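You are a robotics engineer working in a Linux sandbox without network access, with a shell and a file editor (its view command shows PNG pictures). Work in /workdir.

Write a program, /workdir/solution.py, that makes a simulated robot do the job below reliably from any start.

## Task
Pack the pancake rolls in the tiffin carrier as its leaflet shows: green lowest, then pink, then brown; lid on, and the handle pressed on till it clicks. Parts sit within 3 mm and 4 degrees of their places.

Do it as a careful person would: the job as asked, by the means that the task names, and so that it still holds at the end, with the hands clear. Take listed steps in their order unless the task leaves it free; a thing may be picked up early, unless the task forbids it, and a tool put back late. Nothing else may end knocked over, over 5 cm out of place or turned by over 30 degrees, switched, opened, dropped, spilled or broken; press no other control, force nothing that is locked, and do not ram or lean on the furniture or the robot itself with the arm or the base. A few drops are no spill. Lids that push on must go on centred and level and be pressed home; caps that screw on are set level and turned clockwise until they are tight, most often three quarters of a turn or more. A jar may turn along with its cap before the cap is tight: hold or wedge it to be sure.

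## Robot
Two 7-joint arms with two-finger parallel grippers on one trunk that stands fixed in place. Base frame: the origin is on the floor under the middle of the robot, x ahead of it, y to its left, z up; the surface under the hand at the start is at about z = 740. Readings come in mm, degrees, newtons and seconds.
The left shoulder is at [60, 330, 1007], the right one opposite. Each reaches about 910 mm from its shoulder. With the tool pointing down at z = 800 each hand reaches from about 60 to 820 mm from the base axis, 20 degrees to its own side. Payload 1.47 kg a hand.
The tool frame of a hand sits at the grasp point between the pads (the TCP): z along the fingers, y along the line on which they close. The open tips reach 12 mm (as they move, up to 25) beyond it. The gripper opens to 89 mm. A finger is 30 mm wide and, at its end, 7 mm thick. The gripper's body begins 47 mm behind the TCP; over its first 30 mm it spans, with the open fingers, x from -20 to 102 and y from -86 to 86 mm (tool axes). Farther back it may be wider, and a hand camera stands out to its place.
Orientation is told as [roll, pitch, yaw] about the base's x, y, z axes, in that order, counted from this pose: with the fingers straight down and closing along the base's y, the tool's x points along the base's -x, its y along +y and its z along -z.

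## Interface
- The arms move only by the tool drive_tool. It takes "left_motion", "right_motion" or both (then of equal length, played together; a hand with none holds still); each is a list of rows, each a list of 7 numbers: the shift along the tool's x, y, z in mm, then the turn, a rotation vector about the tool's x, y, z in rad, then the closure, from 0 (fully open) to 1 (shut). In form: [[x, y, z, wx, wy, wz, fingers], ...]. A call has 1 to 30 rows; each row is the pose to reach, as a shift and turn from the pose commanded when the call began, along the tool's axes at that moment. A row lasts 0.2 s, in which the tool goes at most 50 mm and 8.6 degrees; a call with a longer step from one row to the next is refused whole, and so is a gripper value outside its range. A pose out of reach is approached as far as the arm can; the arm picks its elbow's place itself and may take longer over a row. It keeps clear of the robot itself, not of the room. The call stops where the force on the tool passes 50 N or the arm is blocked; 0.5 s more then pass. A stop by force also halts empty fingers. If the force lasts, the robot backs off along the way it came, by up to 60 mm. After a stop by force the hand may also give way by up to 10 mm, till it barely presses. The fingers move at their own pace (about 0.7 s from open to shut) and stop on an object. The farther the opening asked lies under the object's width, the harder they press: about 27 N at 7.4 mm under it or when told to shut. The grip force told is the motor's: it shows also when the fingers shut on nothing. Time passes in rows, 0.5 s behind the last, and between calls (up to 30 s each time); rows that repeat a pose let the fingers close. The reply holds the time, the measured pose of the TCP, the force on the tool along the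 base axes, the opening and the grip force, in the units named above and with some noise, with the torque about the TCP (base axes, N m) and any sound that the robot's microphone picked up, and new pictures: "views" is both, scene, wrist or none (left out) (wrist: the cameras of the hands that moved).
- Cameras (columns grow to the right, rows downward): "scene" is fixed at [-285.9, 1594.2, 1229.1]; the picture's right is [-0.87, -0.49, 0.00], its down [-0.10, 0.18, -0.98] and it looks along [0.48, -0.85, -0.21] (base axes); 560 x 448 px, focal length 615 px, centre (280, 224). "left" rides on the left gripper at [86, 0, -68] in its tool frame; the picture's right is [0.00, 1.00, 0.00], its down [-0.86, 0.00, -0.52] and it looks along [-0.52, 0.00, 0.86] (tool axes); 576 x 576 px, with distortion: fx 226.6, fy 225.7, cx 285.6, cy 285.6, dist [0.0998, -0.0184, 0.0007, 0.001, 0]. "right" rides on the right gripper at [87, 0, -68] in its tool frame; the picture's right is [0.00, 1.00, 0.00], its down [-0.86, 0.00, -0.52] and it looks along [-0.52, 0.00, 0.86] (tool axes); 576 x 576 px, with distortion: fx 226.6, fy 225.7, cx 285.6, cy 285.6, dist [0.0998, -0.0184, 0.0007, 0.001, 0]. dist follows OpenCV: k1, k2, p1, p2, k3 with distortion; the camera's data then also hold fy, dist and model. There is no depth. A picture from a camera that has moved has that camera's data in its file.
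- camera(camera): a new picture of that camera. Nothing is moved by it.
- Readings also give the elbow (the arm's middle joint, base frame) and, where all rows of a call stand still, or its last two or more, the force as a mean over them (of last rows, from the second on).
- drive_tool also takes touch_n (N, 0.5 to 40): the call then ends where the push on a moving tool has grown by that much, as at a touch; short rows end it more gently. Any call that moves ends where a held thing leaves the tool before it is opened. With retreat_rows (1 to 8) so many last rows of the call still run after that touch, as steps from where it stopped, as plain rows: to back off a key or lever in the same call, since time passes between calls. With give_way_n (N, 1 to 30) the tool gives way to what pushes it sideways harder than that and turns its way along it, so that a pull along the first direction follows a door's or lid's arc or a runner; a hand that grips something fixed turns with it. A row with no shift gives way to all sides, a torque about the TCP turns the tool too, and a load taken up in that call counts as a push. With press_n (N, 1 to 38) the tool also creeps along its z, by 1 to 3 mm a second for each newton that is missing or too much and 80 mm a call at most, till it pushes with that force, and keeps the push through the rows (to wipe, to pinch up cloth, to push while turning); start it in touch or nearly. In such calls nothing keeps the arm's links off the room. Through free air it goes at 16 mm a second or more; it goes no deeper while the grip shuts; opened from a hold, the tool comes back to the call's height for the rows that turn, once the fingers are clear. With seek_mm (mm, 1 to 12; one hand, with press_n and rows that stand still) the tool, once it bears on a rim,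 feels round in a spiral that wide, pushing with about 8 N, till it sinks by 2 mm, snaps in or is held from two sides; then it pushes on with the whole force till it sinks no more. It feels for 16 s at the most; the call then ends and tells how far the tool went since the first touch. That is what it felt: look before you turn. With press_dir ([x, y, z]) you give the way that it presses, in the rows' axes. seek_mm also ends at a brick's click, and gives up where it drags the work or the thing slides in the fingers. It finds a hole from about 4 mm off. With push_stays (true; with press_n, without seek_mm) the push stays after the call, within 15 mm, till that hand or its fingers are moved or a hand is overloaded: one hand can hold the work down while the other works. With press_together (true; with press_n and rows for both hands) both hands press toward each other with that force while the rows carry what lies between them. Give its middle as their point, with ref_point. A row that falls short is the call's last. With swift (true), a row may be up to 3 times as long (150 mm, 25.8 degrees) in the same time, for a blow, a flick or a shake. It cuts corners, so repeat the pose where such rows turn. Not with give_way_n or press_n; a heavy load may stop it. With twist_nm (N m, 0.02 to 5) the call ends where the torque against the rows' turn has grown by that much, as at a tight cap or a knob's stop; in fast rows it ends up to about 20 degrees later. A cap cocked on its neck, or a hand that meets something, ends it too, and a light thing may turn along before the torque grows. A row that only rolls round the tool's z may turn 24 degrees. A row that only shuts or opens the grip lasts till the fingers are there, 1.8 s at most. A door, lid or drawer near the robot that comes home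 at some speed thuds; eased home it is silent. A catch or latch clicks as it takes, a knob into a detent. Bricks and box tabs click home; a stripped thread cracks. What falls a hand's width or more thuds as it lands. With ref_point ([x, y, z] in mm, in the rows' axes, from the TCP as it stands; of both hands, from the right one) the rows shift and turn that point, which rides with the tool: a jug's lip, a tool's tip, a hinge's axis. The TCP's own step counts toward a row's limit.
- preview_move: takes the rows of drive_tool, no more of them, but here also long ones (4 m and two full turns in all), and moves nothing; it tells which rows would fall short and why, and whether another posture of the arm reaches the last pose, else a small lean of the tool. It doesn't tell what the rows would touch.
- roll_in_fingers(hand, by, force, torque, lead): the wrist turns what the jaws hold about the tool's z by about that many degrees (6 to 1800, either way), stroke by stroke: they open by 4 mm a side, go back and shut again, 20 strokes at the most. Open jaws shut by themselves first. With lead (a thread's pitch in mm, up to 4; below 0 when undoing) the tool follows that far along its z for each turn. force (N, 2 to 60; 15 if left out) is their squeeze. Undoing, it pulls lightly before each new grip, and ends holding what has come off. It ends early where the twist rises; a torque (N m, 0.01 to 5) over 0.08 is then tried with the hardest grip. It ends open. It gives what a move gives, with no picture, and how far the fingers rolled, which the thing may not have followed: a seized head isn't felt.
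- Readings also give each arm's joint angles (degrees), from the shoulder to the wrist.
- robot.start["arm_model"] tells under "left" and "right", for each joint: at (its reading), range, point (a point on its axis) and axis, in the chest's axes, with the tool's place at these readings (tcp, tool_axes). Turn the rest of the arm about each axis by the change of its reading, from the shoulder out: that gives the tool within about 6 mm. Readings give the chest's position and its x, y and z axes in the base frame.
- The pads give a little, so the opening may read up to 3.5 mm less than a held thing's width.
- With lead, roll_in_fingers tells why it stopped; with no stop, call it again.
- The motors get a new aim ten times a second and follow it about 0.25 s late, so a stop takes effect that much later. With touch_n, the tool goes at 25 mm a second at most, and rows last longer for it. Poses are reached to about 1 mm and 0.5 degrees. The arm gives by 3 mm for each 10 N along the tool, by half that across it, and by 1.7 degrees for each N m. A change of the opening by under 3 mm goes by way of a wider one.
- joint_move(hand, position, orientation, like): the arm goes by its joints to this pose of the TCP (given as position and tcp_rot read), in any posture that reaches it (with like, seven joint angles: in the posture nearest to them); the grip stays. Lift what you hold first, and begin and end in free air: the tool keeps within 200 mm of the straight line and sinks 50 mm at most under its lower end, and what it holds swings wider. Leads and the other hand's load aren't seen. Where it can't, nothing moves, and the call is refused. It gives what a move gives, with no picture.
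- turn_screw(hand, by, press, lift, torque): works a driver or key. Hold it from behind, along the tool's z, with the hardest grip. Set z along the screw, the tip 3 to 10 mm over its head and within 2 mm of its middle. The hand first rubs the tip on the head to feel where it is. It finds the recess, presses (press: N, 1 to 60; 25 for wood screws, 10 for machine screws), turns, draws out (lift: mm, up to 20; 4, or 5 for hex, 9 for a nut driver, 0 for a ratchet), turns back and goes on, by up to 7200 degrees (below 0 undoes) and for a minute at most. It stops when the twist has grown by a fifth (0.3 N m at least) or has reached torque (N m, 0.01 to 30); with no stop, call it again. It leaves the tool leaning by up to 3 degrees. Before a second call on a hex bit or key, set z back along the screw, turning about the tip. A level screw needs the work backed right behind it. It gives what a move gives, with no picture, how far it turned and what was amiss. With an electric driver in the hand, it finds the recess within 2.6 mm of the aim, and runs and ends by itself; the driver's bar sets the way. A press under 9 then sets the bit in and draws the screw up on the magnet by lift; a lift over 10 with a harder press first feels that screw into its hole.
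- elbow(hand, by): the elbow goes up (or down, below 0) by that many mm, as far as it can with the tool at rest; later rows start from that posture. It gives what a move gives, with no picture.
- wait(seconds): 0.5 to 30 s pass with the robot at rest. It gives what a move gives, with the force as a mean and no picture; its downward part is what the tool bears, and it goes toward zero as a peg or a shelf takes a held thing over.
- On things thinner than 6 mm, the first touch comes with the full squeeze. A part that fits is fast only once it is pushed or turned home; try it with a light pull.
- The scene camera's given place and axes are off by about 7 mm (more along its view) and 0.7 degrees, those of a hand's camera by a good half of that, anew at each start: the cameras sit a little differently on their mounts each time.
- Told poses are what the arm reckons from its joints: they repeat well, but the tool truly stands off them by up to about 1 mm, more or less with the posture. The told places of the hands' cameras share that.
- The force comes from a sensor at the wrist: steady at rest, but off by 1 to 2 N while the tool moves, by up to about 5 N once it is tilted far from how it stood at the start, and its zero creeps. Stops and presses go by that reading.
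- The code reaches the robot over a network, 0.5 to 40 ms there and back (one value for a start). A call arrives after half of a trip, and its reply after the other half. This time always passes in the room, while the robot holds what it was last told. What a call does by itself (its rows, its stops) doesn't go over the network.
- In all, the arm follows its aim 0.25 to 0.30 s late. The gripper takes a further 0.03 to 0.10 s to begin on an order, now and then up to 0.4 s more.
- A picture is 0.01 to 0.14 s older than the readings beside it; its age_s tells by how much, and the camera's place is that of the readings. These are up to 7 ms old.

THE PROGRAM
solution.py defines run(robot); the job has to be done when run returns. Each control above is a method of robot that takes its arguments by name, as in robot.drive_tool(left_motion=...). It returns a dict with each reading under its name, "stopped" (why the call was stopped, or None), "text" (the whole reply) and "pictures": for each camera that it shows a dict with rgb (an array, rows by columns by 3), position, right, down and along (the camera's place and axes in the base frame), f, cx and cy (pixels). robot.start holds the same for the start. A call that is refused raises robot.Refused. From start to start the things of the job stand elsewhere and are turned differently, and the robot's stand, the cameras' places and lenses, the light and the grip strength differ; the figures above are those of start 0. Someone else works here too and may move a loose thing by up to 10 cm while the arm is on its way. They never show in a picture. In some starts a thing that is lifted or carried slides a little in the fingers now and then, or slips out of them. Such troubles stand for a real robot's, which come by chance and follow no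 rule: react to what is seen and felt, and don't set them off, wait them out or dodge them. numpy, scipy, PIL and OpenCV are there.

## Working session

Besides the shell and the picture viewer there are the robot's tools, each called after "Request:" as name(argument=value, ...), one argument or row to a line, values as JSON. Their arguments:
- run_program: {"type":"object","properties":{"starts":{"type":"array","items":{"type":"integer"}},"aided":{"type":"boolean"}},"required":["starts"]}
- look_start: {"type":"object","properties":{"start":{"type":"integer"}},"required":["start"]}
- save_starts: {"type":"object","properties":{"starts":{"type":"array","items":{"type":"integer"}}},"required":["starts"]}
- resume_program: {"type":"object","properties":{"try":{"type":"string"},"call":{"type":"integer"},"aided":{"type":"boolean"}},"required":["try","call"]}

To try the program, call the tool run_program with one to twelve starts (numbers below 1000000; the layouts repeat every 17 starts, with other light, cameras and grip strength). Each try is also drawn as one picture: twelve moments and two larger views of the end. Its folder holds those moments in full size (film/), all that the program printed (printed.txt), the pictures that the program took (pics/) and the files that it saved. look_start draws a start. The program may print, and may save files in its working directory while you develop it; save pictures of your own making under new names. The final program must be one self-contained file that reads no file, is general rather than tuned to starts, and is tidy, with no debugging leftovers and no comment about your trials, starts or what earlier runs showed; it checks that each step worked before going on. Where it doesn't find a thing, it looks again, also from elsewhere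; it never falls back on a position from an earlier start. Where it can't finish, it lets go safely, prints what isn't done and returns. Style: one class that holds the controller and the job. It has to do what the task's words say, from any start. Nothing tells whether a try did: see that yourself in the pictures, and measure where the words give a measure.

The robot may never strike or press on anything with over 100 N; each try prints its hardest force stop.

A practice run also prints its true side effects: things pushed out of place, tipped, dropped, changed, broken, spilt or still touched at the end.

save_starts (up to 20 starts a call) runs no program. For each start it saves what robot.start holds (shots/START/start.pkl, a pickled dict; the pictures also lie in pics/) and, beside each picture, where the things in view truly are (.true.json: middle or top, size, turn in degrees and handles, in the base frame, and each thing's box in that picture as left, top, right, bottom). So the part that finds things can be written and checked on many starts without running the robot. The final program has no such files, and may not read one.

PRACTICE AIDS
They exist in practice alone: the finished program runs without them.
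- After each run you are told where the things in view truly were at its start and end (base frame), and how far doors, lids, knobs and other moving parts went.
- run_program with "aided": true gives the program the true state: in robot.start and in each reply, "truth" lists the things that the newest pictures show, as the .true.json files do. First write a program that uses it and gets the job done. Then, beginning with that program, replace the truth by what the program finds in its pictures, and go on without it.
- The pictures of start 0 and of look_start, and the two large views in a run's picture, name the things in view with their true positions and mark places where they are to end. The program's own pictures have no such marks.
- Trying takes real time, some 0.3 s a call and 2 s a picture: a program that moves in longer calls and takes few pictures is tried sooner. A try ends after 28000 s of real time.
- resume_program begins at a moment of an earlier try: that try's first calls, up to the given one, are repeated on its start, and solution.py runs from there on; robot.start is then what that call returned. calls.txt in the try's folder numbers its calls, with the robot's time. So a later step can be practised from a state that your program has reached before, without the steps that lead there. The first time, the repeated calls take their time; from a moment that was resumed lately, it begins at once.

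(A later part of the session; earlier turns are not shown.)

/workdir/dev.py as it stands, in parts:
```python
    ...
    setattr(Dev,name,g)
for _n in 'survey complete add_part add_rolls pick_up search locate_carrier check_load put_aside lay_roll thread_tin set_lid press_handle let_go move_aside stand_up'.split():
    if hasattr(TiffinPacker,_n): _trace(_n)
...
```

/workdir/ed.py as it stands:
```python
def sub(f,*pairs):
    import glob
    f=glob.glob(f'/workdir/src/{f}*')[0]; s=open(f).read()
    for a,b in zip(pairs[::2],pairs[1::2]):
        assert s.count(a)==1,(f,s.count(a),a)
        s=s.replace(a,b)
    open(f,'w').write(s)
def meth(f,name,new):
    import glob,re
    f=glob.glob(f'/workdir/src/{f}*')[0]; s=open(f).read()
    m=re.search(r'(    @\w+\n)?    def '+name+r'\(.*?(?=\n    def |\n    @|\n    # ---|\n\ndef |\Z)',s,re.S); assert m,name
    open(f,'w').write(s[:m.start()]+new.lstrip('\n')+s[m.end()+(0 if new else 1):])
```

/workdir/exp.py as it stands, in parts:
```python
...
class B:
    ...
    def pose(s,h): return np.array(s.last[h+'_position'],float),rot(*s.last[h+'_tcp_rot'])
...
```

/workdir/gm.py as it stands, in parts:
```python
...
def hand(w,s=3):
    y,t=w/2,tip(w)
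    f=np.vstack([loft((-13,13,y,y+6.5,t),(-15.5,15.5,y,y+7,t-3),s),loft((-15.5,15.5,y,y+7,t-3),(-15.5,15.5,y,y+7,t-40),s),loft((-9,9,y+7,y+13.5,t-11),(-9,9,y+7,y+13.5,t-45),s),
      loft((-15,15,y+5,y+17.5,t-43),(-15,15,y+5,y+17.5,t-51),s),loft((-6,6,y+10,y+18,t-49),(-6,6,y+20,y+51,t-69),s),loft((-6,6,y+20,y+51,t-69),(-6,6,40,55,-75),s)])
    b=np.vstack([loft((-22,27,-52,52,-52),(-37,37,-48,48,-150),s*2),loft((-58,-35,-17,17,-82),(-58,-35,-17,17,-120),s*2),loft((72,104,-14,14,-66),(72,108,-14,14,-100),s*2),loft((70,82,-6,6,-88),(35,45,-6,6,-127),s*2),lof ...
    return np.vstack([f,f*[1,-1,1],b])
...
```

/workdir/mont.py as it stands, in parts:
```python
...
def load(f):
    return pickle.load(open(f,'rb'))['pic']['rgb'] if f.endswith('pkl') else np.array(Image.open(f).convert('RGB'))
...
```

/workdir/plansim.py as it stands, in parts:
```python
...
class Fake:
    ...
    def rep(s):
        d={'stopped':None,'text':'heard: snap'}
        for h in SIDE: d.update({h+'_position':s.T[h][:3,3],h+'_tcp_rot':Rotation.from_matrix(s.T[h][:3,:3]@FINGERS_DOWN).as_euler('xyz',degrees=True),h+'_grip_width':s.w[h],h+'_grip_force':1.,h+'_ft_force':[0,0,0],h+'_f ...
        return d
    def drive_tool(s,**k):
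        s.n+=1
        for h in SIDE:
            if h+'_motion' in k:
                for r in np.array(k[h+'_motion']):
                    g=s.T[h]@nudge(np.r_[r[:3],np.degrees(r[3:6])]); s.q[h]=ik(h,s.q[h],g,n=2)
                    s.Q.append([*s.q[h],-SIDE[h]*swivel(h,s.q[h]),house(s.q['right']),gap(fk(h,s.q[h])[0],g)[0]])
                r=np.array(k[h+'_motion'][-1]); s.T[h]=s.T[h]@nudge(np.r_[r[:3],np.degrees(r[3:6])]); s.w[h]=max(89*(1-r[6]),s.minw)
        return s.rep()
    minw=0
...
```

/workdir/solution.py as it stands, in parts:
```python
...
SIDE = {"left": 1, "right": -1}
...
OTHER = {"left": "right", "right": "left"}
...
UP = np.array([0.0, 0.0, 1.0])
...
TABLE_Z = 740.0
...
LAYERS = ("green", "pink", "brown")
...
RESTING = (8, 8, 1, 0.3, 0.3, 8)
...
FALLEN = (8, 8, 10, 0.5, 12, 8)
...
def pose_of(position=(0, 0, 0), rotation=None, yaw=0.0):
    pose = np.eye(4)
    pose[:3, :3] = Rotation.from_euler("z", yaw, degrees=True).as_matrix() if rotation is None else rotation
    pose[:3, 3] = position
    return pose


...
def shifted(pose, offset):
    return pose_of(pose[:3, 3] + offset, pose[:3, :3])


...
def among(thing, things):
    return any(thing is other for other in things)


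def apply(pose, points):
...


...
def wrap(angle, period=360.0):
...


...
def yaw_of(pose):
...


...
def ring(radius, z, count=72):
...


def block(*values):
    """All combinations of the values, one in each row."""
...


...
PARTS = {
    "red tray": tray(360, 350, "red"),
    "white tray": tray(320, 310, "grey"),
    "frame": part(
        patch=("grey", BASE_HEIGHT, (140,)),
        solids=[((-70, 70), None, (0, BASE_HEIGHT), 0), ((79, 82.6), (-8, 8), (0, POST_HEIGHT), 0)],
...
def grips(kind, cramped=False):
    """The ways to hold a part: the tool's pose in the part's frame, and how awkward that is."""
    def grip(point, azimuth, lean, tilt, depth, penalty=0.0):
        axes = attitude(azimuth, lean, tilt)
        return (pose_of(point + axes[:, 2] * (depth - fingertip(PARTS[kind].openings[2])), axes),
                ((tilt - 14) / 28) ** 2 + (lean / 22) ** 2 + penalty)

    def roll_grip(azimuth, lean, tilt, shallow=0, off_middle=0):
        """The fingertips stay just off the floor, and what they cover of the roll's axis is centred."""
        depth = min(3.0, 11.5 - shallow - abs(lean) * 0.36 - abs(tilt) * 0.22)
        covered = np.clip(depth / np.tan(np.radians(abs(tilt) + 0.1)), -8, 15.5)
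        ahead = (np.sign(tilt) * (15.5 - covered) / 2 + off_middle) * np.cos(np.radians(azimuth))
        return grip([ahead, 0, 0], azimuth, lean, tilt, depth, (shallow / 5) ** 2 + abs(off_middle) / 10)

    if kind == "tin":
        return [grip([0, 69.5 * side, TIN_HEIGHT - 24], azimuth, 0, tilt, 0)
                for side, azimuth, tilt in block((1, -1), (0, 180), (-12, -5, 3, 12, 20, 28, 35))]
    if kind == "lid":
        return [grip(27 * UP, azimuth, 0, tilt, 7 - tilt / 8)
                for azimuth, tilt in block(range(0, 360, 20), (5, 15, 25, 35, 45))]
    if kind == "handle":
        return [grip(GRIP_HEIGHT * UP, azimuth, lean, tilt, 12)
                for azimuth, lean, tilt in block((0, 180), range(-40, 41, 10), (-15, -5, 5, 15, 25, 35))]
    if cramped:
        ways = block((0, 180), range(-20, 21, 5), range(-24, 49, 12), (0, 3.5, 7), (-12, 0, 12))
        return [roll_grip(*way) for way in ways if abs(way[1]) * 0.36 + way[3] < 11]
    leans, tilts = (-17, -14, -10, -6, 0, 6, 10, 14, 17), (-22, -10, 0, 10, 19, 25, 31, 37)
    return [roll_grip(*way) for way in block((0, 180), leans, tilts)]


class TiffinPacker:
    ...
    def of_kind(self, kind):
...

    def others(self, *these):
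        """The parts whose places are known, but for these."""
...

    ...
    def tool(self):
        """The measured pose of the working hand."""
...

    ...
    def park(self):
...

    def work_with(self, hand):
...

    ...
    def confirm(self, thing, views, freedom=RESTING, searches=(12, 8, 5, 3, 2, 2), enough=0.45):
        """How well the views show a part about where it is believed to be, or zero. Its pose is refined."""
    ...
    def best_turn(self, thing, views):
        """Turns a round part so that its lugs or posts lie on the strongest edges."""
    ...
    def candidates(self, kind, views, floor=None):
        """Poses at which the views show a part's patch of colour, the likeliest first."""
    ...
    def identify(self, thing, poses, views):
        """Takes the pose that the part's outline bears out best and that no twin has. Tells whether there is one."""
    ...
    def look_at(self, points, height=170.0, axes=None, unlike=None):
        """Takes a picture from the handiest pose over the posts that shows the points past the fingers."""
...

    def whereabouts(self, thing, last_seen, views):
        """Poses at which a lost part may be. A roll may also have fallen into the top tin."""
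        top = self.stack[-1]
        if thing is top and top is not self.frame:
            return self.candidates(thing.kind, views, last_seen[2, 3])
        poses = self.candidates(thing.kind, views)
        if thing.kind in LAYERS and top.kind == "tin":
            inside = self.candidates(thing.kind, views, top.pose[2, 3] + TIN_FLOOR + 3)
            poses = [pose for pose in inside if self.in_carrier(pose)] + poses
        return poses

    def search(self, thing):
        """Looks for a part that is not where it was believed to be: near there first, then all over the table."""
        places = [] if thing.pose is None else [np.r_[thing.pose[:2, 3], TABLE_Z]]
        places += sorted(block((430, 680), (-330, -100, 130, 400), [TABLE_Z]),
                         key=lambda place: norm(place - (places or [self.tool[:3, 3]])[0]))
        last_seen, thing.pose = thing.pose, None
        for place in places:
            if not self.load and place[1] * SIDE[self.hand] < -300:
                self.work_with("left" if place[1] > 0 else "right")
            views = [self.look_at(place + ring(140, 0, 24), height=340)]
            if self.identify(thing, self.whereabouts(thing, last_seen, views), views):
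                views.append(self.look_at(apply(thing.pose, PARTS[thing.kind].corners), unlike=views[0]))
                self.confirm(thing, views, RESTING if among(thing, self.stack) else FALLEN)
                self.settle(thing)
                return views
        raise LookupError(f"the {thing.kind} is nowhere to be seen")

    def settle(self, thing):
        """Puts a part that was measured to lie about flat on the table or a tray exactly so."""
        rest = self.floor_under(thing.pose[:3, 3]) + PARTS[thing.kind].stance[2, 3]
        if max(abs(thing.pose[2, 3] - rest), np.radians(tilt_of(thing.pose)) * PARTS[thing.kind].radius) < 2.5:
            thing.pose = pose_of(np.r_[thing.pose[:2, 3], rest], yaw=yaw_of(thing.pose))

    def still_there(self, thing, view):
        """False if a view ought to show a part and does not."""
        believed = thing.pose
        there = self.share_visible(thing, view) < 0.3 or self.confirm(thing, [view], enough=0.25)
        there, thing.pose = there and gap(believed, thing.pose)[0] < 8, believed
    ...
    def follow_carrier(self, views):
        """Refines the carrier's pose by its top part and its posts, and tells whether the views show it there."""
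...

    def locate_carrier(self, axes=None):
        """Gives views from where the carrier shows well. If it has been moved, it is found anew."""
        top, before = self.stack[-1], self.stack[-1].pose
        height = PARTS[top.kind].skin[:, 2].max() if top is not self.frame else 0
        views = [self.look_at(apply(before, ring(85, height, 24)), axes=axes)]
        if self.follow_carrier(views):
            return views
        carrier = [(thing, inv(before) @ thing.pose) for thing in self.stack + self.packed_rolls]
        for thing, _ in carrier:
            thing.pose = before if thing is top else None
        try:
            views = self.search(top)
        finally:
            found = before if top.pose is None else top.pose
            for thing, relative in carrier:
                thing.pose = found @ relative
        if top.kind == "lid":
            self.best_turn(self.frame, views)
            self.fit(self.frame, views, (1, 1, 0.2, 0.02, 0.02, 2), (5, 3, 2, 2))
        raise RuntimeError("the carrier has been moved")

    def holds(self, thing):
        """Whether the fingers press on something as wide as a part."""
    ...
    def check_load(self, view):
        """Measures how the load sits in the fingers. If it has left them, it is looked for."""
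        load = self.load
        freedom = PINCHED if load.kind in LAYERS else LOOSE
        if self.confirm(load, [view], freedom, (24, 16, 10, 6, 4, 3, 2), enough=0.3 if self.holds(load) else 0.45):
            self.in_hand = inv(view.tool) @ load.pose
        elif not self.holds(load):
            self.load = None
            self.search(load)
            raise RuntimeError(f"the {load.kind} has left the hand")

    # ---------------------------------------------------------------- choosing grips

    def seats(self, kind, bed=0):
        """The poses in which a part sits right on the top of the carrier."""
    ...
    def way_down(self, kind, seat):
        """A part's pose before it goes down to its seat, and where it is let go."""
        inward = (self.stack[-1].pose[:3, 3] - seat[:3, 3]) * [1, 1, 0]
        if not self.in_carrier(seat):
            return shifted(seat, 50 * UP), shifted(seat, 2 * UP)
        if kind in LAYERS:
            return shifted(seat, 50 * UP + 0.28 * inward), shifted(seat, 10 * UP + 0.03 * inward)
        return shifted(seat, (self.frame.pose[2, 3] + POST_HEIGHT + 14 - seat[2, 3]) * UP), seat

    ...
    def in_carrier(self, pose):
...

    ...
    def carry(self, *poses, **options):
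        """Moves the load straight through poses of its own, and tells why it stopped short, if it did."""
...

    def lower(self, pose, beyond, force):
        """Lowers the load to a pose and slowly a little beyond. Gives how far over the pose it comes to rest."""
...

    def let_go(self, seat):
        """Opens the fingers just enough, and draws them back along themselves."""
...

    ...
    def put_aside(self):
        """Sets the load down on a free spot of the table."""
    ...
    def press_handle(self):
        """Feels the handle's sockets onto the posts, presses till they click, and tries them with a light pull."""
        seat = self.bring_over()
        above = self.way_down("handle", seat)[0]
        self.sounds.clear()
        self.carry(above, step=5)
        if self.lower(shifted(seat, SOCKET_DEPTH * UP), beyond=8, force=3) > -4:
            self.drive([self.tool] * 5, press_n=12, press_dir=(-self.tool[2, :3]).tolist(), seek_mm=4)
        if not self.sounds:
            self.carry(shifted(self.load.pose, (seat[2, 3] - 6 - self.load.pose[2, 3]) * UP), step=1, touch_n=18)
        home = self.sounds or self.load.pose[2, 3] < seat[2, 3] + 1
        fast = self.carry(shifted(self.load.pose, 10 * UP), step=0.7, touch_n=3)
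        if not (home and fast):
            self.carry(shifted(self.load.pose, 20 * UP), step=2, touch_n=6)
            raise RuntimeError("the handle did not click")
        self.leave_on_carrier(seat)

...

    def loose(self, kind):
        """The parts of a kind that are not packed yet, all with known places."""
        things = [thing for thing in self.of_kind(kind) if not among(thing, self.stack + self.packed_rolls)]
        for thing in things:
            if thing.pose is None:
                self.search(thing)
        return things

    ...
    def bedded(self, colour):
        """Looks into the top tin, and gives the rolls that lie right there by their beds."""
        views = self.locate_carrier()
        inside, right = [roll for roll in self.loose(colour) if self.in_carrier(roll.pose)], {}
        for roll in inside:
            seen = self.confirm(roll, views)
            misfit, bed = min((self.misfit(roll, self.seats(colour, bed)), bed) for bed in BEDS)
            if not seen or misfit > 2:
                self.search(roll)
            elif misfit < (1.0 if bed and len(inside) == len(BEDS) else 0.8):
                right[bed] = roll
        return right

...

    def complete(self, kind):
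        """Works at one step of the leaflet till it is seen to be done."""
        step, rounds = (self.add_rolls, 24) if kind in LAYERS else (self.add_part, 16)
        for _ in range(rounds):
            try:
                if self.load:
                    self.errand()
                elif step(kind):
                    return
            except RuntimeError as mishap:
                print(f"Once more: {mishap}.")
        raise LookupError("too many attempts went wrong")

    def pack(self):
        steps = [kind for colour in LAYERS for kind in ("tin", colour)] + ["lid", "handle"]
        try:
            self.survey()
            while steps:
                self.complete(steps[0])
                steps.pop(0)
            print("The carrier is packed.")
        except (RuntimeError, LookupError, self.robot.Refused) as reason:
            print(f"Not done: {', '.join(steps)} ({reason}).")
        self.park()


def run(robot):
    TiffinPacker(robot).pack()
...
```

```bash
cd /workdir && export OMP_NUM_THREADS=1 OPENBLAS_NUM_THREADS=1 && python - <<'E'
from ed import *
sub('70','press_n=12, press_dir=(-self.tool[2, :3]).tolist(), seek_mm=4)','press_n=8, press_dir=(-self.tool[2, :3]).tolist(), seek_mm=5)',
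'''        if not self.sounds:
            self.carry(shifted(self.load.pose, (seat[2, 3] - 6 - self.load.pose[2, 3]) * UP), step=1, touch_n=18)
''','''        self.carry(shifted(self.load.pose, (seat[2, 3] - 8 - self.load.pose[2, 3]) * UP), step=1, touch_n=14)
''')
meth('60','locate_carrier','''
    def locate_carrier(self, axes=None):
        """Gives views from where the carrier shows well. If it has been moved, it is found anew."""
        top, before = self.stack[-1], self.stack[-1].pose
        height = PARTS[top.kind].skin[:, 2].max() if top is not self.frame else 0
        views = [self.look_at(apply(before, ring(85, height, 24)), axes=axes)]
        if self.follow_carrier(views):
            return views
        carrier = [(thing, inv(before) @ thing.pose) for thing in self.others(self.load) if self.in_carrier(thing.pose)]
        for thing, _ in carrier:
            thing.pose = before if thing is top else None
        found = before
        try:
            views = self.search(top)
            found = pose_of(top.pose[:3, 3], yaw=yaw_of(before) + wrap(yaw_of(top.pose) - yaw_of(before), 180))
        finally:
            for thing, relative in carrier:
                thing.pose = found @ relative
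        if top.kind == "lid":
            self.best_turn(self.frame, views)
        raise RuntimeError("the carrier has been moved")
''')
meth('60','whereabouts','''
    def whereabouts(self, thing, last_seen, views):
        """Poses at which a lost part may be. It may also have fallen onto the carrier."""
        top = self.stack[-1]
        if thing is top:
            return self.candidates(thing.kind, views, TABLE_Z if last_seen is None else last_seen[2, 3])
        poses = self.candidates(thing.kind, views)
        if self.frame.pose is not None and (top.kind == "tin" or thing.kind == "tin"):
            floor = (self.seats(thing.kind)[0] @ inv(PARTS[thing.kind].stance))[2, 3]
            poses = [pose for pose in self.candidates(thing.kind, views, floor) if self.in_carrier(pose)] + poses
        return poses
''')
meth('60','search','''
    def search(self, thing):
        """Looks for a part that is not where it was believed to be: near there first, then all over the table."""
        places = [] if thing.pose is None else [np.r_[thing.pose[:2, 3], TABLE_Z]]
        places += sorted(block((430, 680), (-330, -100, 130, 400), [TABLE_Z]),
                         key=lambda place: norm(place - (places or [self.tool[:3, 3]])[0]))
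        last_seen, thing.pose = thing.pose, None
        for place in places:
            views = []
            with suppress(RuntimeError):
                if not self.load and place[1] * SIDE[self.hand] < -300:
                    self.work_with(OTHER[self.hand])
                views.append(self.look_at(place + ring(140, 0, 24), height=340))
                if self.identify(thing, self.whereabouts(thing, last_seen, views), views):
                    views.append(self.look_at(apply(thing.pose, PARTS[thing.kind].corners), unlike=views[0]))
                    self.confirm(thing, views, RESTING if among(thing, self.stack) else FALLEN)
                    self.settle(thing)
            if thing.pose is not None:
                return views
        raise LookupError(f"the {thing.kind} is nowhere to be seen")

    def take_stock(self):
        """Looks for each part of the job whose place is not known."""
        for thing in self.things:
            if thing.pose is None and (thing is self.frame or PARTS[thing.kind].openings):
                self.search(thing)
''')
sub('60','''            self.search(load)
''','''            self.search(load)
            if load.kind in ("tin", "lid") and self.in_carrier(load.pose):
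                self.stack.append(load)
                self.unchecked = load
''')
meth('80','loose','''
    def loose(self, kind):
        """The parts of a kind that are not packed yet."""
        return [thing for thing in self.of_kind(kind) if not among(thing, self.stack + self.packed_rolls)]
''')
meth('80','complete','''
    def complete(self, kind):
        """Works at one step of the leaflet till it is seen to be done."""
        step, rounds = (self.add_rolls, 24) if kind in LAYERS else (self.add_part, 16)
        for _ in range(rounds):
            try:
                self.take_stock()
                if self.load:
                    self.errand()
                elif step(kind):
                    return
            except (RuntimeError, self.robot.Refused) as mishap:
                print(f"Once more: {mishap}.")
        raise LookupError("too many attempts went wrong")

    def withdraw(self):
        """Sets down what the hand still holds, on a free spot or else right where it is, and clears the hand."""
        troubles = (RuntimeError, LookupError, self.robot.Refused)
        with suppress(*troubles):
            if self.load:
                self.put_aside()
        with suppress(*troubles):
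            if self.load:
                self.lower(shifted(self.load.pose, (TABLE_Z - self.load.pose[2, 3]) * UP), beyond=0, force=2)
                self.let_go(self.load.pose)
            self.park()
''')
sub('80','''({reason}).")
        self.park()''','''({reason}).")
        self.withdraw()''','else 0.8):','else 0.87):')
E
(python plansim.py 2 12 > /tmp/a.txt & python plansim.py 0 9 > /tmp/b.txt; wait; cat /tmp/a.txt /tmp/b.txt); cat src/*.py dev.py > solution.py
```

```text
start 2 [587.  65.] 87
Once more: the handle did not click.
Once more: the handle did not click.
Once more: the handle did not click.
Once more: the handle did not click.
Once more: the handle did not click.
Once more: the handle did not click.
Once more: the handle did not click.
Once more: the handle did not click.
Once more: the handle did not click.
Once more: the handle did not click.
Once more: the handle did not click.
Once more: the handle did not click.
Once more: the handle did not click.
Once more: the handle did not click.
Once more: the handle did not click.
Not done: handle (too many attempts went wrong).
   ti/l [45,0,12] 0.0 | gr/r [94,-17,25] 1.8 | gr/l [45,14,19] 1.9 | gr/r [-90,0,19] 2.0 | ti/l [45,0,12] 0.0 | pi/r [-84,17,25] 1.7 | pi/r [126,-17,25] 1.9 | pi/l [15,0,10] 0.1 | ti/l [45,0,12] 0.0 | br/r [3,-17,0] 2.4 | br/l [18,17,10] 1.7 | br/r [52,0,10] 0.1 | li/l [90,0,15] 0.0 | ha/r [90,0,15] 0.1
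   pics 120 calls 389 t 54
    [  19    2 -165   42  -15   20 -137    2 -456    0] [ 166   61  -42  157   86  113  109   51 -189    1] elbows 105
start 12 [608.  70.] -90
Once more: the handle did not click.
Once more: the handle did not click.
Once more: the handle did not click.
Once more: the handle did not click.
Once more: the handle did not click.
Once more: the handle did not click.
Once more: the handle did not click.
Once more: the handle did not click.
Once more: the handle did not click.
Once more: the handle did not click.
Once more: the handle did not click.
Once more: the handle did not click.
Once more: the handle did not click.
Once more: the handle did not click.
Once more: the handle did not click.
Not done: handle (too many attempts went wrong).
   ti/l [45,0,12] 0.0 | gr/r [-111,17,25] 1.7 | gr/r [14,-17,25] 1.7 | gr/r [-19,0,10] 0.2 | ti/l [45,0,12] 0.0 | pi/r [-113,17,25] 1.7 | pi/l [62,-17,25] 1.5 | pi/r [-71,0,10] 0.1 | ti/l [45,0,12] 0.0 | br/r [90,-17,19] 1.4 | br/r [-78,17,19] 1.5 | br/r [44,0,19] 0.4 | li/l [90,0,15] 0.0 | ha/r [90,10,15] 0.2
   pics 120 calls 357 t 41
    [  19   15 -166   58  -14   24 -116   15 -414    0] [ 167   59  -41  145  100  105  107   51 -183    1] elbows 64
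start 0 [485.  60.] -86
Once more: the handle did not click.
Once more: the handle did not click.
Once more: the handle did not click.
Once more: the handle did not click.
Once more: the handle did not click.
Once more: the handle did not click.
Once more: the handle did not click.
Once more: the handle did not click.
Once more: the handle did not click.
Once more: the handle did not click.
Once more: the handle did not click.
Once more: the handle did not click.
Once more: the handle did not click.
Once more: the handle did not click.
Once more: the handle did not click.
Not done: handle (too many attempts went wrong).
   ti/l [45,0,12] 0.0 | gr/r [-90,17,25] 1.9 | gr/l [-106,-17,25] 1.7 | gr/l [-32,0,10] 0.1 | ti/l [45,0,12] 0.0 | pi/r [19,-17,25] 2.5 | pi/l [-77,-17,25] 1.8 | pi/r [-21,0,0] 0.5 | ti/l [45,0,12] 0.0 | br/l [-96,17,19] 1.5 | br/r [-20,-17,19] 1.5 | br/r [39,0,10] 0.2 | li/l [90,0,15] 0.0 | ha/r [90,0,15] 0.1
   pics 120 calls 383 t 44
    [  21   13 -166   32  -18   22 -158   15 -416    0] [ 166   70  -36  148   98  129  114   51 -195    5] elbows 83
start 9 [680.  54.] -19
Once more: the handle did not click.
Once more: the handle did not click.
Once more: the handle did not click.
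Once more: the handle did not click.
Once more: the handle did not click.
Once more: the handle did not click.
Once more: the handle did not click.
Once more: the handle did not click.
Once more: the handle did not click.
Once more: the handle did not click.
Once more: the handle did not click.
Once more: the handle did not click.
Once more: the handle did not click.
Once more: the handle did not click.
Once more: the handle did not click.
Not done: handle (too many attempts went wrong).
   ti/l [45,0,12] 0.0 | gr/r [-26,17,25] 1.5 | gr/r [89,-17,25] 1.7 | gr/r [-97,0,19] 0.3 | ti/l [45,0,12] 0.0 | pi/r [-120,17,25] 1.6 | pi/r [-2,-17,25] 1.9 | pi/r [-136,0,19] 0.5 | ti/l [45,0,12] 0.0 | br/r [-17,17,19] 1.4 | br/r [24,-17,31] 1.8 | br/r [-69,0,19] 0.5 | li/l [90,0,15] 0.0 | ha/r [-93,-10,15] 0.6
   pics 120 calls 355 t 42
    [  19   14 -156   46  -18   22 -122   15 -403    0] [ 158   64  -30  147  108   99  113   51 -221    0] elbows 87
```

```bash
cd /workdir && export OMP_NUM_THREADS=1 OPENBLAS_NUM_THREADS=1 && python - <<'E'
from ed import *
sub('70','0.03 * inward','0.043 * inward')
sub('20','(-17, -14, -10, -6, 0, 6, 10, 14, 17)','(-18, -15, -7, 0, 7, 15, 18)')
s=open('plansim.py').read()
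s=s.replace("s.w[h]=max(89*(1-r[6]),s.minw)\n        return s.rep()","s.w[h]=max(89*(1-r[6]),s.minw)\n        return {**s.rep(),'stopped':'touch' if k.get('touch_n')==3 and -12<r[2]<-5 else None}")
open('plansim.py','w').write(s)
E
(python plansim.py 2 1 > /tmp/a.txt & python plansim.py 3 6 > /tmp/b.txt; wait; cat /tmp/a.txt /tmp/b.txt | uniq); cat src/*.py dev.py > solution.py
```

```text
start 2 [587.  65.] 87
The carrier is packed.
   ti/l [45,0,12] 0.0 | gr/r [45,-15,25] 2.0 | gr/r [-86,15,25] 1.7 | gr/r [90,7,10] 1.9 | ti/l [45,0,12] 0.0 | pi/r [-84,15,25] 1.6 | pi/l [15,-15,25] 1.8 | pi/r [-54,0,10] 0.1 | ti/l [45,0,12] 0.0 | br/r [3,-15,0] 2.3 | br/l [18,15,10] 1.5 | br/r [52,0,10] 0.1 | li/l [90,0,15] 0.0 | ha/r [90,0,15] 0.1
   pics 78 calls 250 t 30
    [  19    5 -164   42  -16   20 -147    5 -439    0] [ 168   71  -39  157   77  106  113   51 -184    3] elbows 71
start 1 [652. 112.] -96
The carrier is packed.
   gr/l [63,15,12] -1.0 | ti/l [45,0,12] 0.0 | gr/l [-6,-15,25] 1.6 | gr/r [-27,15,25] 1.7 | gr/l [-23,0,10] 0.1 | ti/l [45,0,12] 0.0 | pi/r [9,15,25] 1.9 | pi/r [72,-15,25] 1.4 | pi/r [68,0,19] 0.5 | ti/l [45,0,12] 0.0 | br/r [49,-15,19] 1.4 | br/r [-180,15,25] 2.9 | br/l [-43,0,10] 0.1 | li/l [10,0,15] 0.0 | ha/r [101,10,25] 0.5
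   pics 81 calls 244 t 32
    [   9   13 -162   45  -13   18 -125   15 -422    0] [ 165   66  -32  152   85  102  146   51 -184    1] elbows 51
start 3 [614.  63.] -8
The carrier is packed.
   ti/l [45,0,12] 0.0 | gr/r [-145,15,25] 1.6 | gr/r [128,-15,25] 2.0 | gr/l [57,0,10] 0.1 | ti/l [45,0,12] 0.0 | pi/r [-20,15,25] 1.6 | pi/r [59,-15,25] 1.4 | pi/l [24,0,10] 0.1 | ti/l [45,0,12] 0.0 | br/r [-87,15,19] 1.3 | br/r [81,-15,19] 1.3 | br/r [-1,0,10] 0.1 | li/l [90,0,15] 0.0 | ha/r [77,0,15] 0.1
   pics 78 calls 239 t 32
    [  20   15 -162   49  -16   22 -147   15 -399    0] [ 159   60  -38  142   83   98  115   51 -224    0] elbows 55
start 6 [448.  41.] -3
The carrier is packed.
   ti/l [46,0,12] 0.0 | gr/r [-59,15,25] 1.5 | gr/r [33,-15,25] 1.4 | gr/r [-3,0,10] 0.1 | ti/l [46,0,12] 0.0 | pi/r [-75,15,25] 1.4 | pi/l [60,15,25] 1.4 | pi/r [-62,0,10] 0.1 | ti/l [46,0,12] 0.0 | br/r [-9,15,19] 1.3 | br/r [69,-15,19] 1.3 | br/l [73,0,10] 0.1 | li/l [-49,0,15] 0.0 | ha/r [-137,0,15] 0.6
   pics 78 calls 252 t 38
    [   8   13 -166   60  -13   23 -120   15 -461    0] [ 196   59  -40  154   96   95  142   51 -202    1] elbows 69
```

Request:
run_program(
  starts=[2,3,5,6,8,14,15,26],
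  aided=true,
)

```text
start 2: the program ran to its end; ended at 926 s after 496 calls; force stops 0; side effects: none; picture: runs/016_start2/film.png
truly, at the start (base frame, mm): carrier frame middle [587.0, 65.0, 830.0], turned 87.0 degrees; enamel tin middle [543.0, 280.0, 766.0], turned -135.0 degrees; green pancake roll middle [729.0, 53.0, 752.0], turned -135.0 degrees; green pancake roll middle [444.0, -393.0, 752.0], turned 90.0 degrees; green pancake roll middle [624.0, -235.0, 756.0], turned -86.0 degrees; enamel tin middle [543.0, 460.0, 766.0], turned -135.0 degrees; pink pancake roll middle [542.0, -181.0, 756.0], turned 126.0 degrees; pink pancake roll middle [396.0, -7.0, 752.0], turned 15.0 degrees; pink pancake roll middle [600.0, -458.0, 752.0], turned -84.0 degrees; enamel tin middle [717.0, 280.0, 766.0], turned -135.0 degrees; brown pancake roll middle [375.0, -230.0, 752.0], turned -177.0 degrees; brown pancake roll middle [444.0, 76.0, 752.0], turned 18.0 degrees; brown pancake roll middle [557.0, -273.0, 756.0], turned 52.0 degrees; enamel lid middle [717.0, 460.0, 762.0], turned -90.0 degrees; carrier handle middle [728.0, -220.0, 778.0], turned -90.0 degrees; white parts tray middle [618.0, -220.0, 746.0], turned -90.0 degrees
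truly, at the end (base frame, mm): carrier frame middle [587.0, 65.0, 830.0], turned 87.0 degrees; enamel tin middle [588.0, 65.0, 767.0], turned 87.0 degrees; enamel tin middle [588.0, 66.0, 812.0], turned 87.0 degrees; enamel tin middle [588.0, 64.0, 857.0], turned 88.0 degrees; enamel lid middle [588.0, 64.0, 891.0], turned -89.0 degrees; carrier handle middle [587.0, 65.0, 936.0], turned -93.0 degrees; red parts tray middle [630.0, 370.0, 746.0], turned -90.0 degrees; white parts tray middle [618.0, -220.0, 746.0], turned -90.0 degrees
Once more: the fingers met something beside the brown.
Once more: the fingers met something beside the brown.
The carrier is packed.

start 3: the program ran to its end; ended at 216 s after 119 calls; force stops 0; side effects: none; picture: runs/016_start3/film.png
truly, at the start (base frame, mm): carrier frame middle [614.0, 63.0, 830.0], turned -8.0 degrees; enamel tin middle [543.0, 280.0, 766.0], turned -135.0 degrees; green pancake roll middle [449.0, 105.0, 752.0], turned -123.0 degrees; green pancake roll middle [390.0, -179.0, 752.0], turned -52.0 degrees; green pancake roll middle [363.0, -354.0, 752.0], turned -145.0 degrees; enamel tin middle [543.0, 460.0, 766.0], turned -135.0 degrees; pink pancake roll middle [399.0, 11.0, 752.0], turned -156.0 degrees; pink pancake roll middle [706.0, -447.0, 752.0], turned 160.0 degrees; pink pancake roll middle [520.0, -130.0, 756.0], turned -121.0 degrees; enamel tin middle [717.0, 280.0, 766.0], turned -135.0 degrees; brown pancake roll middle [518.0, -220.0, 756.0], turned -1.0 degrees; brown pancake roll middle [622.0, -106.0, 756.0], turned -99.0 degrees; brown pancake roll middle [564.0, -313.0, 756.0], turned -87.0 degrees; enamel lid middle [717.0, 460.0, 762.0], turned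 -90.0 degrees; carrier handle middle [735.0, -227.0, 778.0], turned 77.0 degrees; white parts tray middle [618.0, -220.0, 746.0], turned -90.0 degrees
truly, at the end (base frame, mm): carrier frame middle [614.0, 63.0, 830.0], turned -8.0 degrees; enamel tin middle [574.0, 238.0, 786.0], turned -130.0 degrees; green pancake roll middle [449.0, 105.0, 752.0], turned -123.0 degrees; green pancake roll middle [390.0, -179.0, 752.0], turned -52.0 degrees; green pancake roll middle [363.0, -354.0, 752.0], turned -145.0 degrees; enamel tin middle [543.0, 460.0, 766.0], turned -135.0 degrees; pink pancake roll middle [399.0, 11.0, 752.0], turned -156.0 degrees; pink pancake roll middle [706.0, -447.0, 752.0], turned 160.0 degrees; pink pancake roll middle [520.0, -130.0, 756.0], turned -121.0 degrees; enamel tin middle [717.0, 280.0, 766.0], turned -135.0 degrees; brown pancake roll middle [518.0, -220.0, 756.0], turned -1.0 degrees; brown pancake roll middle [622.0, -106.0, 756.0], turned -99.0 degrees; brown pancake roll middle [564.0, -313.0, 756.0], turned -87.0 degrees; enamel lid middle [717.0, 460.0, 762.0], turned -90.0 degrees; carrier handle middle [735.0, -227.0, 778.0], turned 77.0 degrees; red parts tray middle [630.0, 370.0, 746.0], turned -90.0 degrees
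Once more: the hand was stopped on its way.
Not done: tin, green, tin, pink, tin, brown, lid, handle (the tin is nowhere to be seen).

start 5: the program ran to its end; ended at 790 s after 420 calls; force stops 0; side effects: none; picture: runs/016_start5/film.png
truly, at the start (base frame, mm): carrier frame middle [638.0, 110.0, 830.0], turned -87.0 degrees; enamel tin middle [593.0, 330.0, 766.0], turned -135.0 degrees; green pancake roll middle [568.0, -56.0, 756.0], turned -3.0 degrees; green pancake roll middle [478.0, -198.0, 752.0], turned -38.0 degrees; green pancake roll middle [635.0, -356.0, 752.0], turned -5.0 degrees; enamel tin middle [593.0, 510.0, 766.0], turned -135.0 degrees; pink pancake roll middle [434.0, -5.0, 752.0], turned 86.0 degrees; pink pancake roll middle [568.0, -249.0, 756.0], turned -94.0 degrees; pink pancake roll middle [675.0, -198.0, 756.0], turned 2.0 degrees; enamel tin middle [767.0, 330.0, 766.0], turned -135.0 degrees; brown pancake roll middle [587.0, -126.0, 756.0], turned -99.0 degrees; brown pancake roll middle [784.0, 41.0, 752.0], turned -3.0 degrees; brown pancake roll middle [675.0, -255.0, 756.0], turned 3.0 degrees; enamel lid middle [767.0, 510.0, 762.0], turned -90.0 degrees; carrier handle middle [721.0, -97.0, 778.0], turned -145.0 degrees; red parts tray middle [680.0, 420.0, 746.0], turned -90.0 degrees
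truly, at the end (base frame, mm): carrier frame middle [638.0, 110.0, 830.0], turned -87.0 degrees; enamel tin middle [638.0, 110.0, 767.0], turned -87.0 degrees; enamel tin middle [639.0, 111.0, 812.0], turned 93.0 degrees; enamel tin middle [639.0, 109.0, 857.0], turned -87.0 degrees; enamel lid middle [640.0, 110.0, 891.0], turned -134.0 degrees; carrier handle middle [638.0, 110.0, 936.0], turned -87.0 degrees
Once more: something has been moved at the brown.
The carrier is packed.

start 6: the program ran to its end; ended at 1299 s after 714 calls; force stops 0; side effects: rantang brown0 broken; picture: runs/016_start6/film.png
truly, at the start (base frame, mm): carrier frame middle [448.0, 41.0, 830.0], turned -3.0 degrees; enamel tin middle [564.0, 279.0, 766.0], turned -134.0 degrees; green pancake roll middle [604.0, -259.0, 756.0], turned 121.0 degrees; green pancake roll middle [517.0, -195.0, 756.0], turned -147.0 degrees; green pancake roll middle [653.0, -182.0, 756.0], turned -3.0 degrees; enamel tin middle [560.0, 459.0, 766.0], turned -134.0 degrees; pink pancake roll middle [626.0, -105.0, 756.0], turned -62.0 degrees; pink pancake roll middle [655.0, -474.0, 752.0], turned -75.0 degrees; pink pancake roll middle [697.0, 80.0, 752.0], turned -120.0 degrees; enamel tin middle [738.0, 283.0, 766.0], turned -134.0 degrees; brown pancake roll middle [423.0, -141.0, 752.0], turned 171.0 degrees; brown pancake roll middle [621.0, 102.0, 752.0], turned -107.0 degrees; brown pancake roll middle [511.0, -279.0, 756.0], turned 69.0 degrees; enamel lid middle [734.0, 463.0, 762.0], turned -89.0 degrees; carrier handle middle [326.0, -260.0, 774.0], turned 43.0 degrees; white parts tray middle [618.0, -220.0, 746.0], turned -90.0 degrees
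truly, at the end (base frame, mm): carrier frame middle [448.0, 41.0, 830.0], turned -3.0 degrees; enamel tin middle [448.0, 41.0, 767.0], turned 177.0 degrees; enamel tin middle [449.0, 41.0, 812.0], turned 177.0 degrees; enamel tin middle [449.0, 41.0, 857.0], turned 178.0 degrees; brown pancake roll middle [422.0, -146.0, 752.0], turned 170.0 degrees; brown pancake roll middle [490.0, 38.0, 851.0], turned -92.0 degrees; brown pancake roll middle [408.0, 43.0, 851.0], turned 87.0 degrees; enamel lid middle [734.0, 463.0, 762.0], turned -89.0 degrees; carrier handle middle [328.0, -259.0, 774.0], turned 43.0 degrees; red parts tray middle [649.0, 371.0, 746.0], turned -89.0 degrees; white parts tray middle [618.0, -220.0, 746.0], turned -90.0 degrees
Once more: the fingers missed the brown.
Once more: the fingers missed the brown.
Once more: the fingers missed the brown.
Once more: something has been moved at the brown.
Once more: the fingers missed the brown.
Once more: the fingers missed the brown.
Once more: something has been moved at the brown.
Once more: the brown has left the hand.
Once more: the fingers missed the brown.
Once more: the fingers missed the brown.
Once more: the fingers missed the brown.
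Once more: the fingers missed the brown.
Once more: the fingers missed the brown.
Once more: something has been moved at the brown.
Once more: the fingers missed the brown.
Once more: something has been moved at the brown.
Once more: something has been moved at the brown.
Once more: something has been moved at the brown.
Once more: something has been moved at the brown.
Not done: brown, lid, handle (too many attempts went wrong).

start 8: the program ran to its end; ended at 645 s after 343 calls; force stops 0; side effects: none; picture: runs/016_start8/film.png
truly, at the start (base frame, mm): carrier frame middle [609.0, 61.0, 830.0], turned -84.0 degrees; enamel tin middle [543.0, 280.0, 766.0], turned -135.0 degrees; green pancake roll middle [725.0, 33.0, 752.0], turned -105.0 degrees; green pancake roll middle [367.0, -233.0, 752.0], turned 36.0 degrees; green pancake roll middle [523.0, -238.0, 756.0], turned -25.0 degrees; enamel tin middle [543.0, 460.0, 766.0], turned -135.0 degrees; pink pancake roll middle [542.0, -111.0, 756.0], turned -179.0 degrees; pink pancake roll middle [630.0, -350.0, 756.0], turned -25.0 degrees; pink pancake roll middle [456.0, 11.0, 752.0], turned 72.0 degrees; enamel tin middle [717.0, 280.0, 766.0], turned -135.0 degrees; brown pancake roll middle [542.0, -415.0, 752.0], turned 128.0 degrees; brown pancake roll middle [640.0, -95.0, 756.0], turned 158.0 degrees; brown pancake roll middle [654.0, -245.0, 756.0], turned 165.0 degrees; enamel lid middle [717.0, 460.0, 762.0], turned -90.0 degrees; carrier handle middle [728.0, -220.0, 778.0], turned -90.0 degrees; white parts tray middle [618.0, -220.0, 746.0], turned -90.0 degrees
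truly, at the end (base frame, mm): carrier frame middle [549.0, 71.0, 830.0], turned -95.0 degrees; enamel tin middle [550.0, 70.0, 767.0], turned 85.0 degrees; enamel tin middle [550.0, 71.0, 812.0], turned 85.0 degrees; enamel tin middle [550.0, 71.0, 857.0], turned 86.0 degrees; brown pancake roll middle [550.0, 30.0, 851.0], turned 176.0 degrees; brown pancake roll middle [554.0, 113.0, 851.0], turned 175.0 degrees; enamel lid middle [717.0, 460.0, 762.0], turned -90.0 degrees; carrier handle middle [728.0, -220.0, 778.0], turned -90.0 degrees; red parts tray middle [630.0, 370.0, 746.0], turned -90.0 degrees; white parts tray middle [618.0, -220.0, 746.0], turned -90.0 degrees; red checked napkin middle [555.0, 636.0, 763.0], its own corners [[554.0, 731.0, 741.0], [655.0, 673.0, 741.0], [584.0, 586.0, 744.0], [464.0, 652.0, 741.0]], 19% lying open
Not done: brown, lid, handle (no hand can take the brown).

start 14: the program ran to its end; ended at 852 s after 478 calls; force stops 0; side effects: none; picture: runs/016_start14/film.png
truly, at the start (base frame, mm): carrier frame middle [595.0, 41.0, 830.0], turned -90.0 degrees; enamel tin middle [543.0, 280.0, 766.0], turned -135.0 degrees; green pancake roll middle [364.0, -66.0, 752.0], turned 170.0 degrees; green pancake roll middle [444.0, -255.0, 752.0], turned 93.0 degrees; green pancake roll middle [625.0, -191.0, 756.0], turned 1.0 degrees; enamel tin middle [543.0, 460.0, 766.0], turned -135.0 degrees; pink pancake roll middle [525.0, -206.0, 756.0], turned 40.0 degrees; pink pancake roll middle [517.0, -293.0, 756.0], turned -77.0 degrees; pink pancake roll middle [435.0, 55.0, 752.0], turned -55.0 degrees; enamel tin middle [717.0, 280.0, 766.0], turned -135.0 degrees; brown pancake roll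 middle [640.0, -125.0, 756.0], turned 47.0 degrees; brown pancake roll middle [742.0, 85.0, 752.0], turned 137.0 degrees; brown pancake roll middle [617.0, -347.0, 756.0], turned 23.0 degrees; enamel lid middle [717.0, 460.0, 762.0], turned -90.0 degrees; carrier handle middle [728.0, -220.0, 778.0], turned -90.0 degrees; white parts tray middle [618.0, -220.0, 746.0], turned -90.0 degrees
truly, at the end (base frame, mm): carrier frame middle [595.0, 41.0, 830.0], turned -90.0 degrees; enamel tin middle [595.0, 41.0, 767.0], turned 92.0 degrees; enamel tin middle [596.0, 41.0, 812.0], turned 90.0 degrees; enamel tin middle [595.0, 41.0, 857.0], turned 90.0 degrees; enamel lid middle [594.0, 41.0, 891.0], turned -88.0 degrees; carrier handle middle [595.0, 41.0, 936.0], turned -90.0 degrees; red parts tray middle [630.0, 370.0, 746.0], turned -90.0 degrees; white parts tray middle [618.0, -220.0, 746.0], turned -90.0 degrees
Once more: the handle did not click.
Once more: the handle did not click.
The carrier is packed.

start 15: the program ran to its end; ended at 872 s after 474 calls; force stops 0; side effects: none; picture: runs/016_start15/film.png
truly, at the start (base frame, mm): carrier frame middle [655.0, 6.0, 830.0], turned -89.0 degrees; enamel tin middle [593.0, 230.0, 766.0], turned -135.0 degrees; green pancake roll middle [556.0, -315.0, 756.0], turned 63.0 degrees; green pancake roll middle [443.0, -112.0, 752.0], turned -141.0 degrees; green pancake roll middle [624.0, -226.0, 756.0], turned 180.0 degrees; enamel tin middle [593.0, 410.0, 766.0], turned -135.0 degrees; pink pancake roll middle [454.0, -446.0, 752.0], turned 158.0 degrees; pink pancake roll middle [651.0, -145.0, 756.0], turned -40.0 degrees; pink pancake roll middle [673.0,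 -398.0, 756.0], turned -148.0 degrees; enamel tin middle [767.0, 230.0, 766.0], turned -135.0 degrees; brown pancake roll middle [783.0, 28.0, 752.0], turned 33.0 degrees; brown pancake roll middle [532.0, -45.0, 752.0], turned -55.0 degrees; brown pancake roll middle [447.0, -218.0, 752.0], turned 101.0 degrees; enamel lid middle [767.0, 410.0, 762.0], turned -90.0 degrees; carrier handle middle [755.0, -183.0, 776.0], turned -88.0 degrees; red parts tray middle [680.0, 320.0, 746.0], turned -90.0 degrees
truly, at the end (base frame, mm): carrier frame middle [655.0, 6.0, 830.0], turned -89.0 degrees; enamel tin middle [656.0, 6.0, 767.0], turned 91.0 degrees; enamel tin middle [657.0, 6.0, 812.0], turned 90.0 degrees; pink pancake roll middle [657.0, 4.0, 806.0], turned -176.0 degrees; pink pancake roll middle [657.0, 49.0, 806.0], turned -1.0 degrees; pink pancake roll middle [656.0, -38.0, 806.0], turned -178.0 degrees; enamel tin middle [767.0, 230.0, 766.0], turned -135.0 degrees; brown pancake roll middle [380.0, 59.0, 752.0], turned -44.0 degrees; brown pancake roll middle [522.0, -48.0, 752.0], turned -42.0 degrees; brown pancake roll middle [447.0, -218.0, 752.0], turned 101.0 degrees; enamel lid middle [767.0, 410.0, 762.0], turned -90.0 degrees; carrier handle middle [755.0, -183.0, 776.0], turned -88.0 degrees
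Once more: the fingers missed the pink.
Once more: the fingers missed the pink.
Once more: the fingers missed the pink.
Once more: the pink has left the hand.
Once more: something has been moved at the pink.
Once more: the fingers missed the pink.
Once more: the fingers missed the pink.
Once more: the fingers met something beside the pink.
Once more: the fingers missed the pink.
Not done: pink, tin, brown, lid, handle (no hand can take the pink).

start 26: the program ran to its end; ended at 886 s after 475 calls; force stops 0; side effects: none; picture: runs/016_start26/film.png
truly, at the start (base frame, mm): carrier frame middle [680.0, 54.0, 830.0], turned -19.0 degrees; enamel tin middle [543.0, 280.0, 766.0], turned -135.0 degrees; green pancake roll middle [505.0, -298.0, 756.0], turned -97.0 degrees; green pancake roll middle [382.0, -154.0, 752.0], turned 89.0 degrees; green pancake roll middle [645.0, -207.0, 756.0], turned 154.0 degrees; enamel tin middle [543.0, 460.0, 766.0], turned -135.0 degrees; pink pancake roll middle [518.0, -163.0, 756.0], turned -2.0 degrees; pink pancake roll middle [351.0, -252.0, 752.0], turned -120.0 degrees; pink pancake roll middle [579.0, -467.0, 752.0], turned 44.0 degrees; enamel tin middle [717.0, 280.0, 766.0], turned -135.0 degrees; brown pancake roll middle [423.0, -68.0, 752.0], turned -17.0 degrees; brown pancake roll middle [578.0, -320.0, 756.0], turned 111.0 degrees; brown pancake roll middle [697.0, -311.0, 756.0], turned -156.0 degrees; enamel lid middle [717.0, 460.0, 762.0], turned -90.0 degrees; carrier handle middle [730.0, -171.0, 778.0], turned -93.0 degrees; white parts tray middle [618.0, -220.0, 746.0], turned -90.0 degrees
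truly, at the end (base frame, mm): carrier frame middle [680.0, 54.0, 830.0], turned -19.0 degrees; enamel tin middle [679.0, 55.0, 767.0], turned 161.0 degrees; enamel tin middle [681.0, 54.0, 812.0], turned 159.0 degrees; enamel tin middle [681.0, 55.0, 857.0], turned 162.0 degrees; enamel lid middle [681.0, 55.0, 891.0], turned -154.0 degrees; carrier handle middle [680.0, 54.0, 936.0], turned -19.0 degrees; red parts tray middle [630.0, 370.0, 746.0], turned -90.0 degrees; white parts tray middle [618.0, -220.0, 746.0], turned -90.0 degrees
Once more: the fingers missed the green.
The carrier is packed.
```

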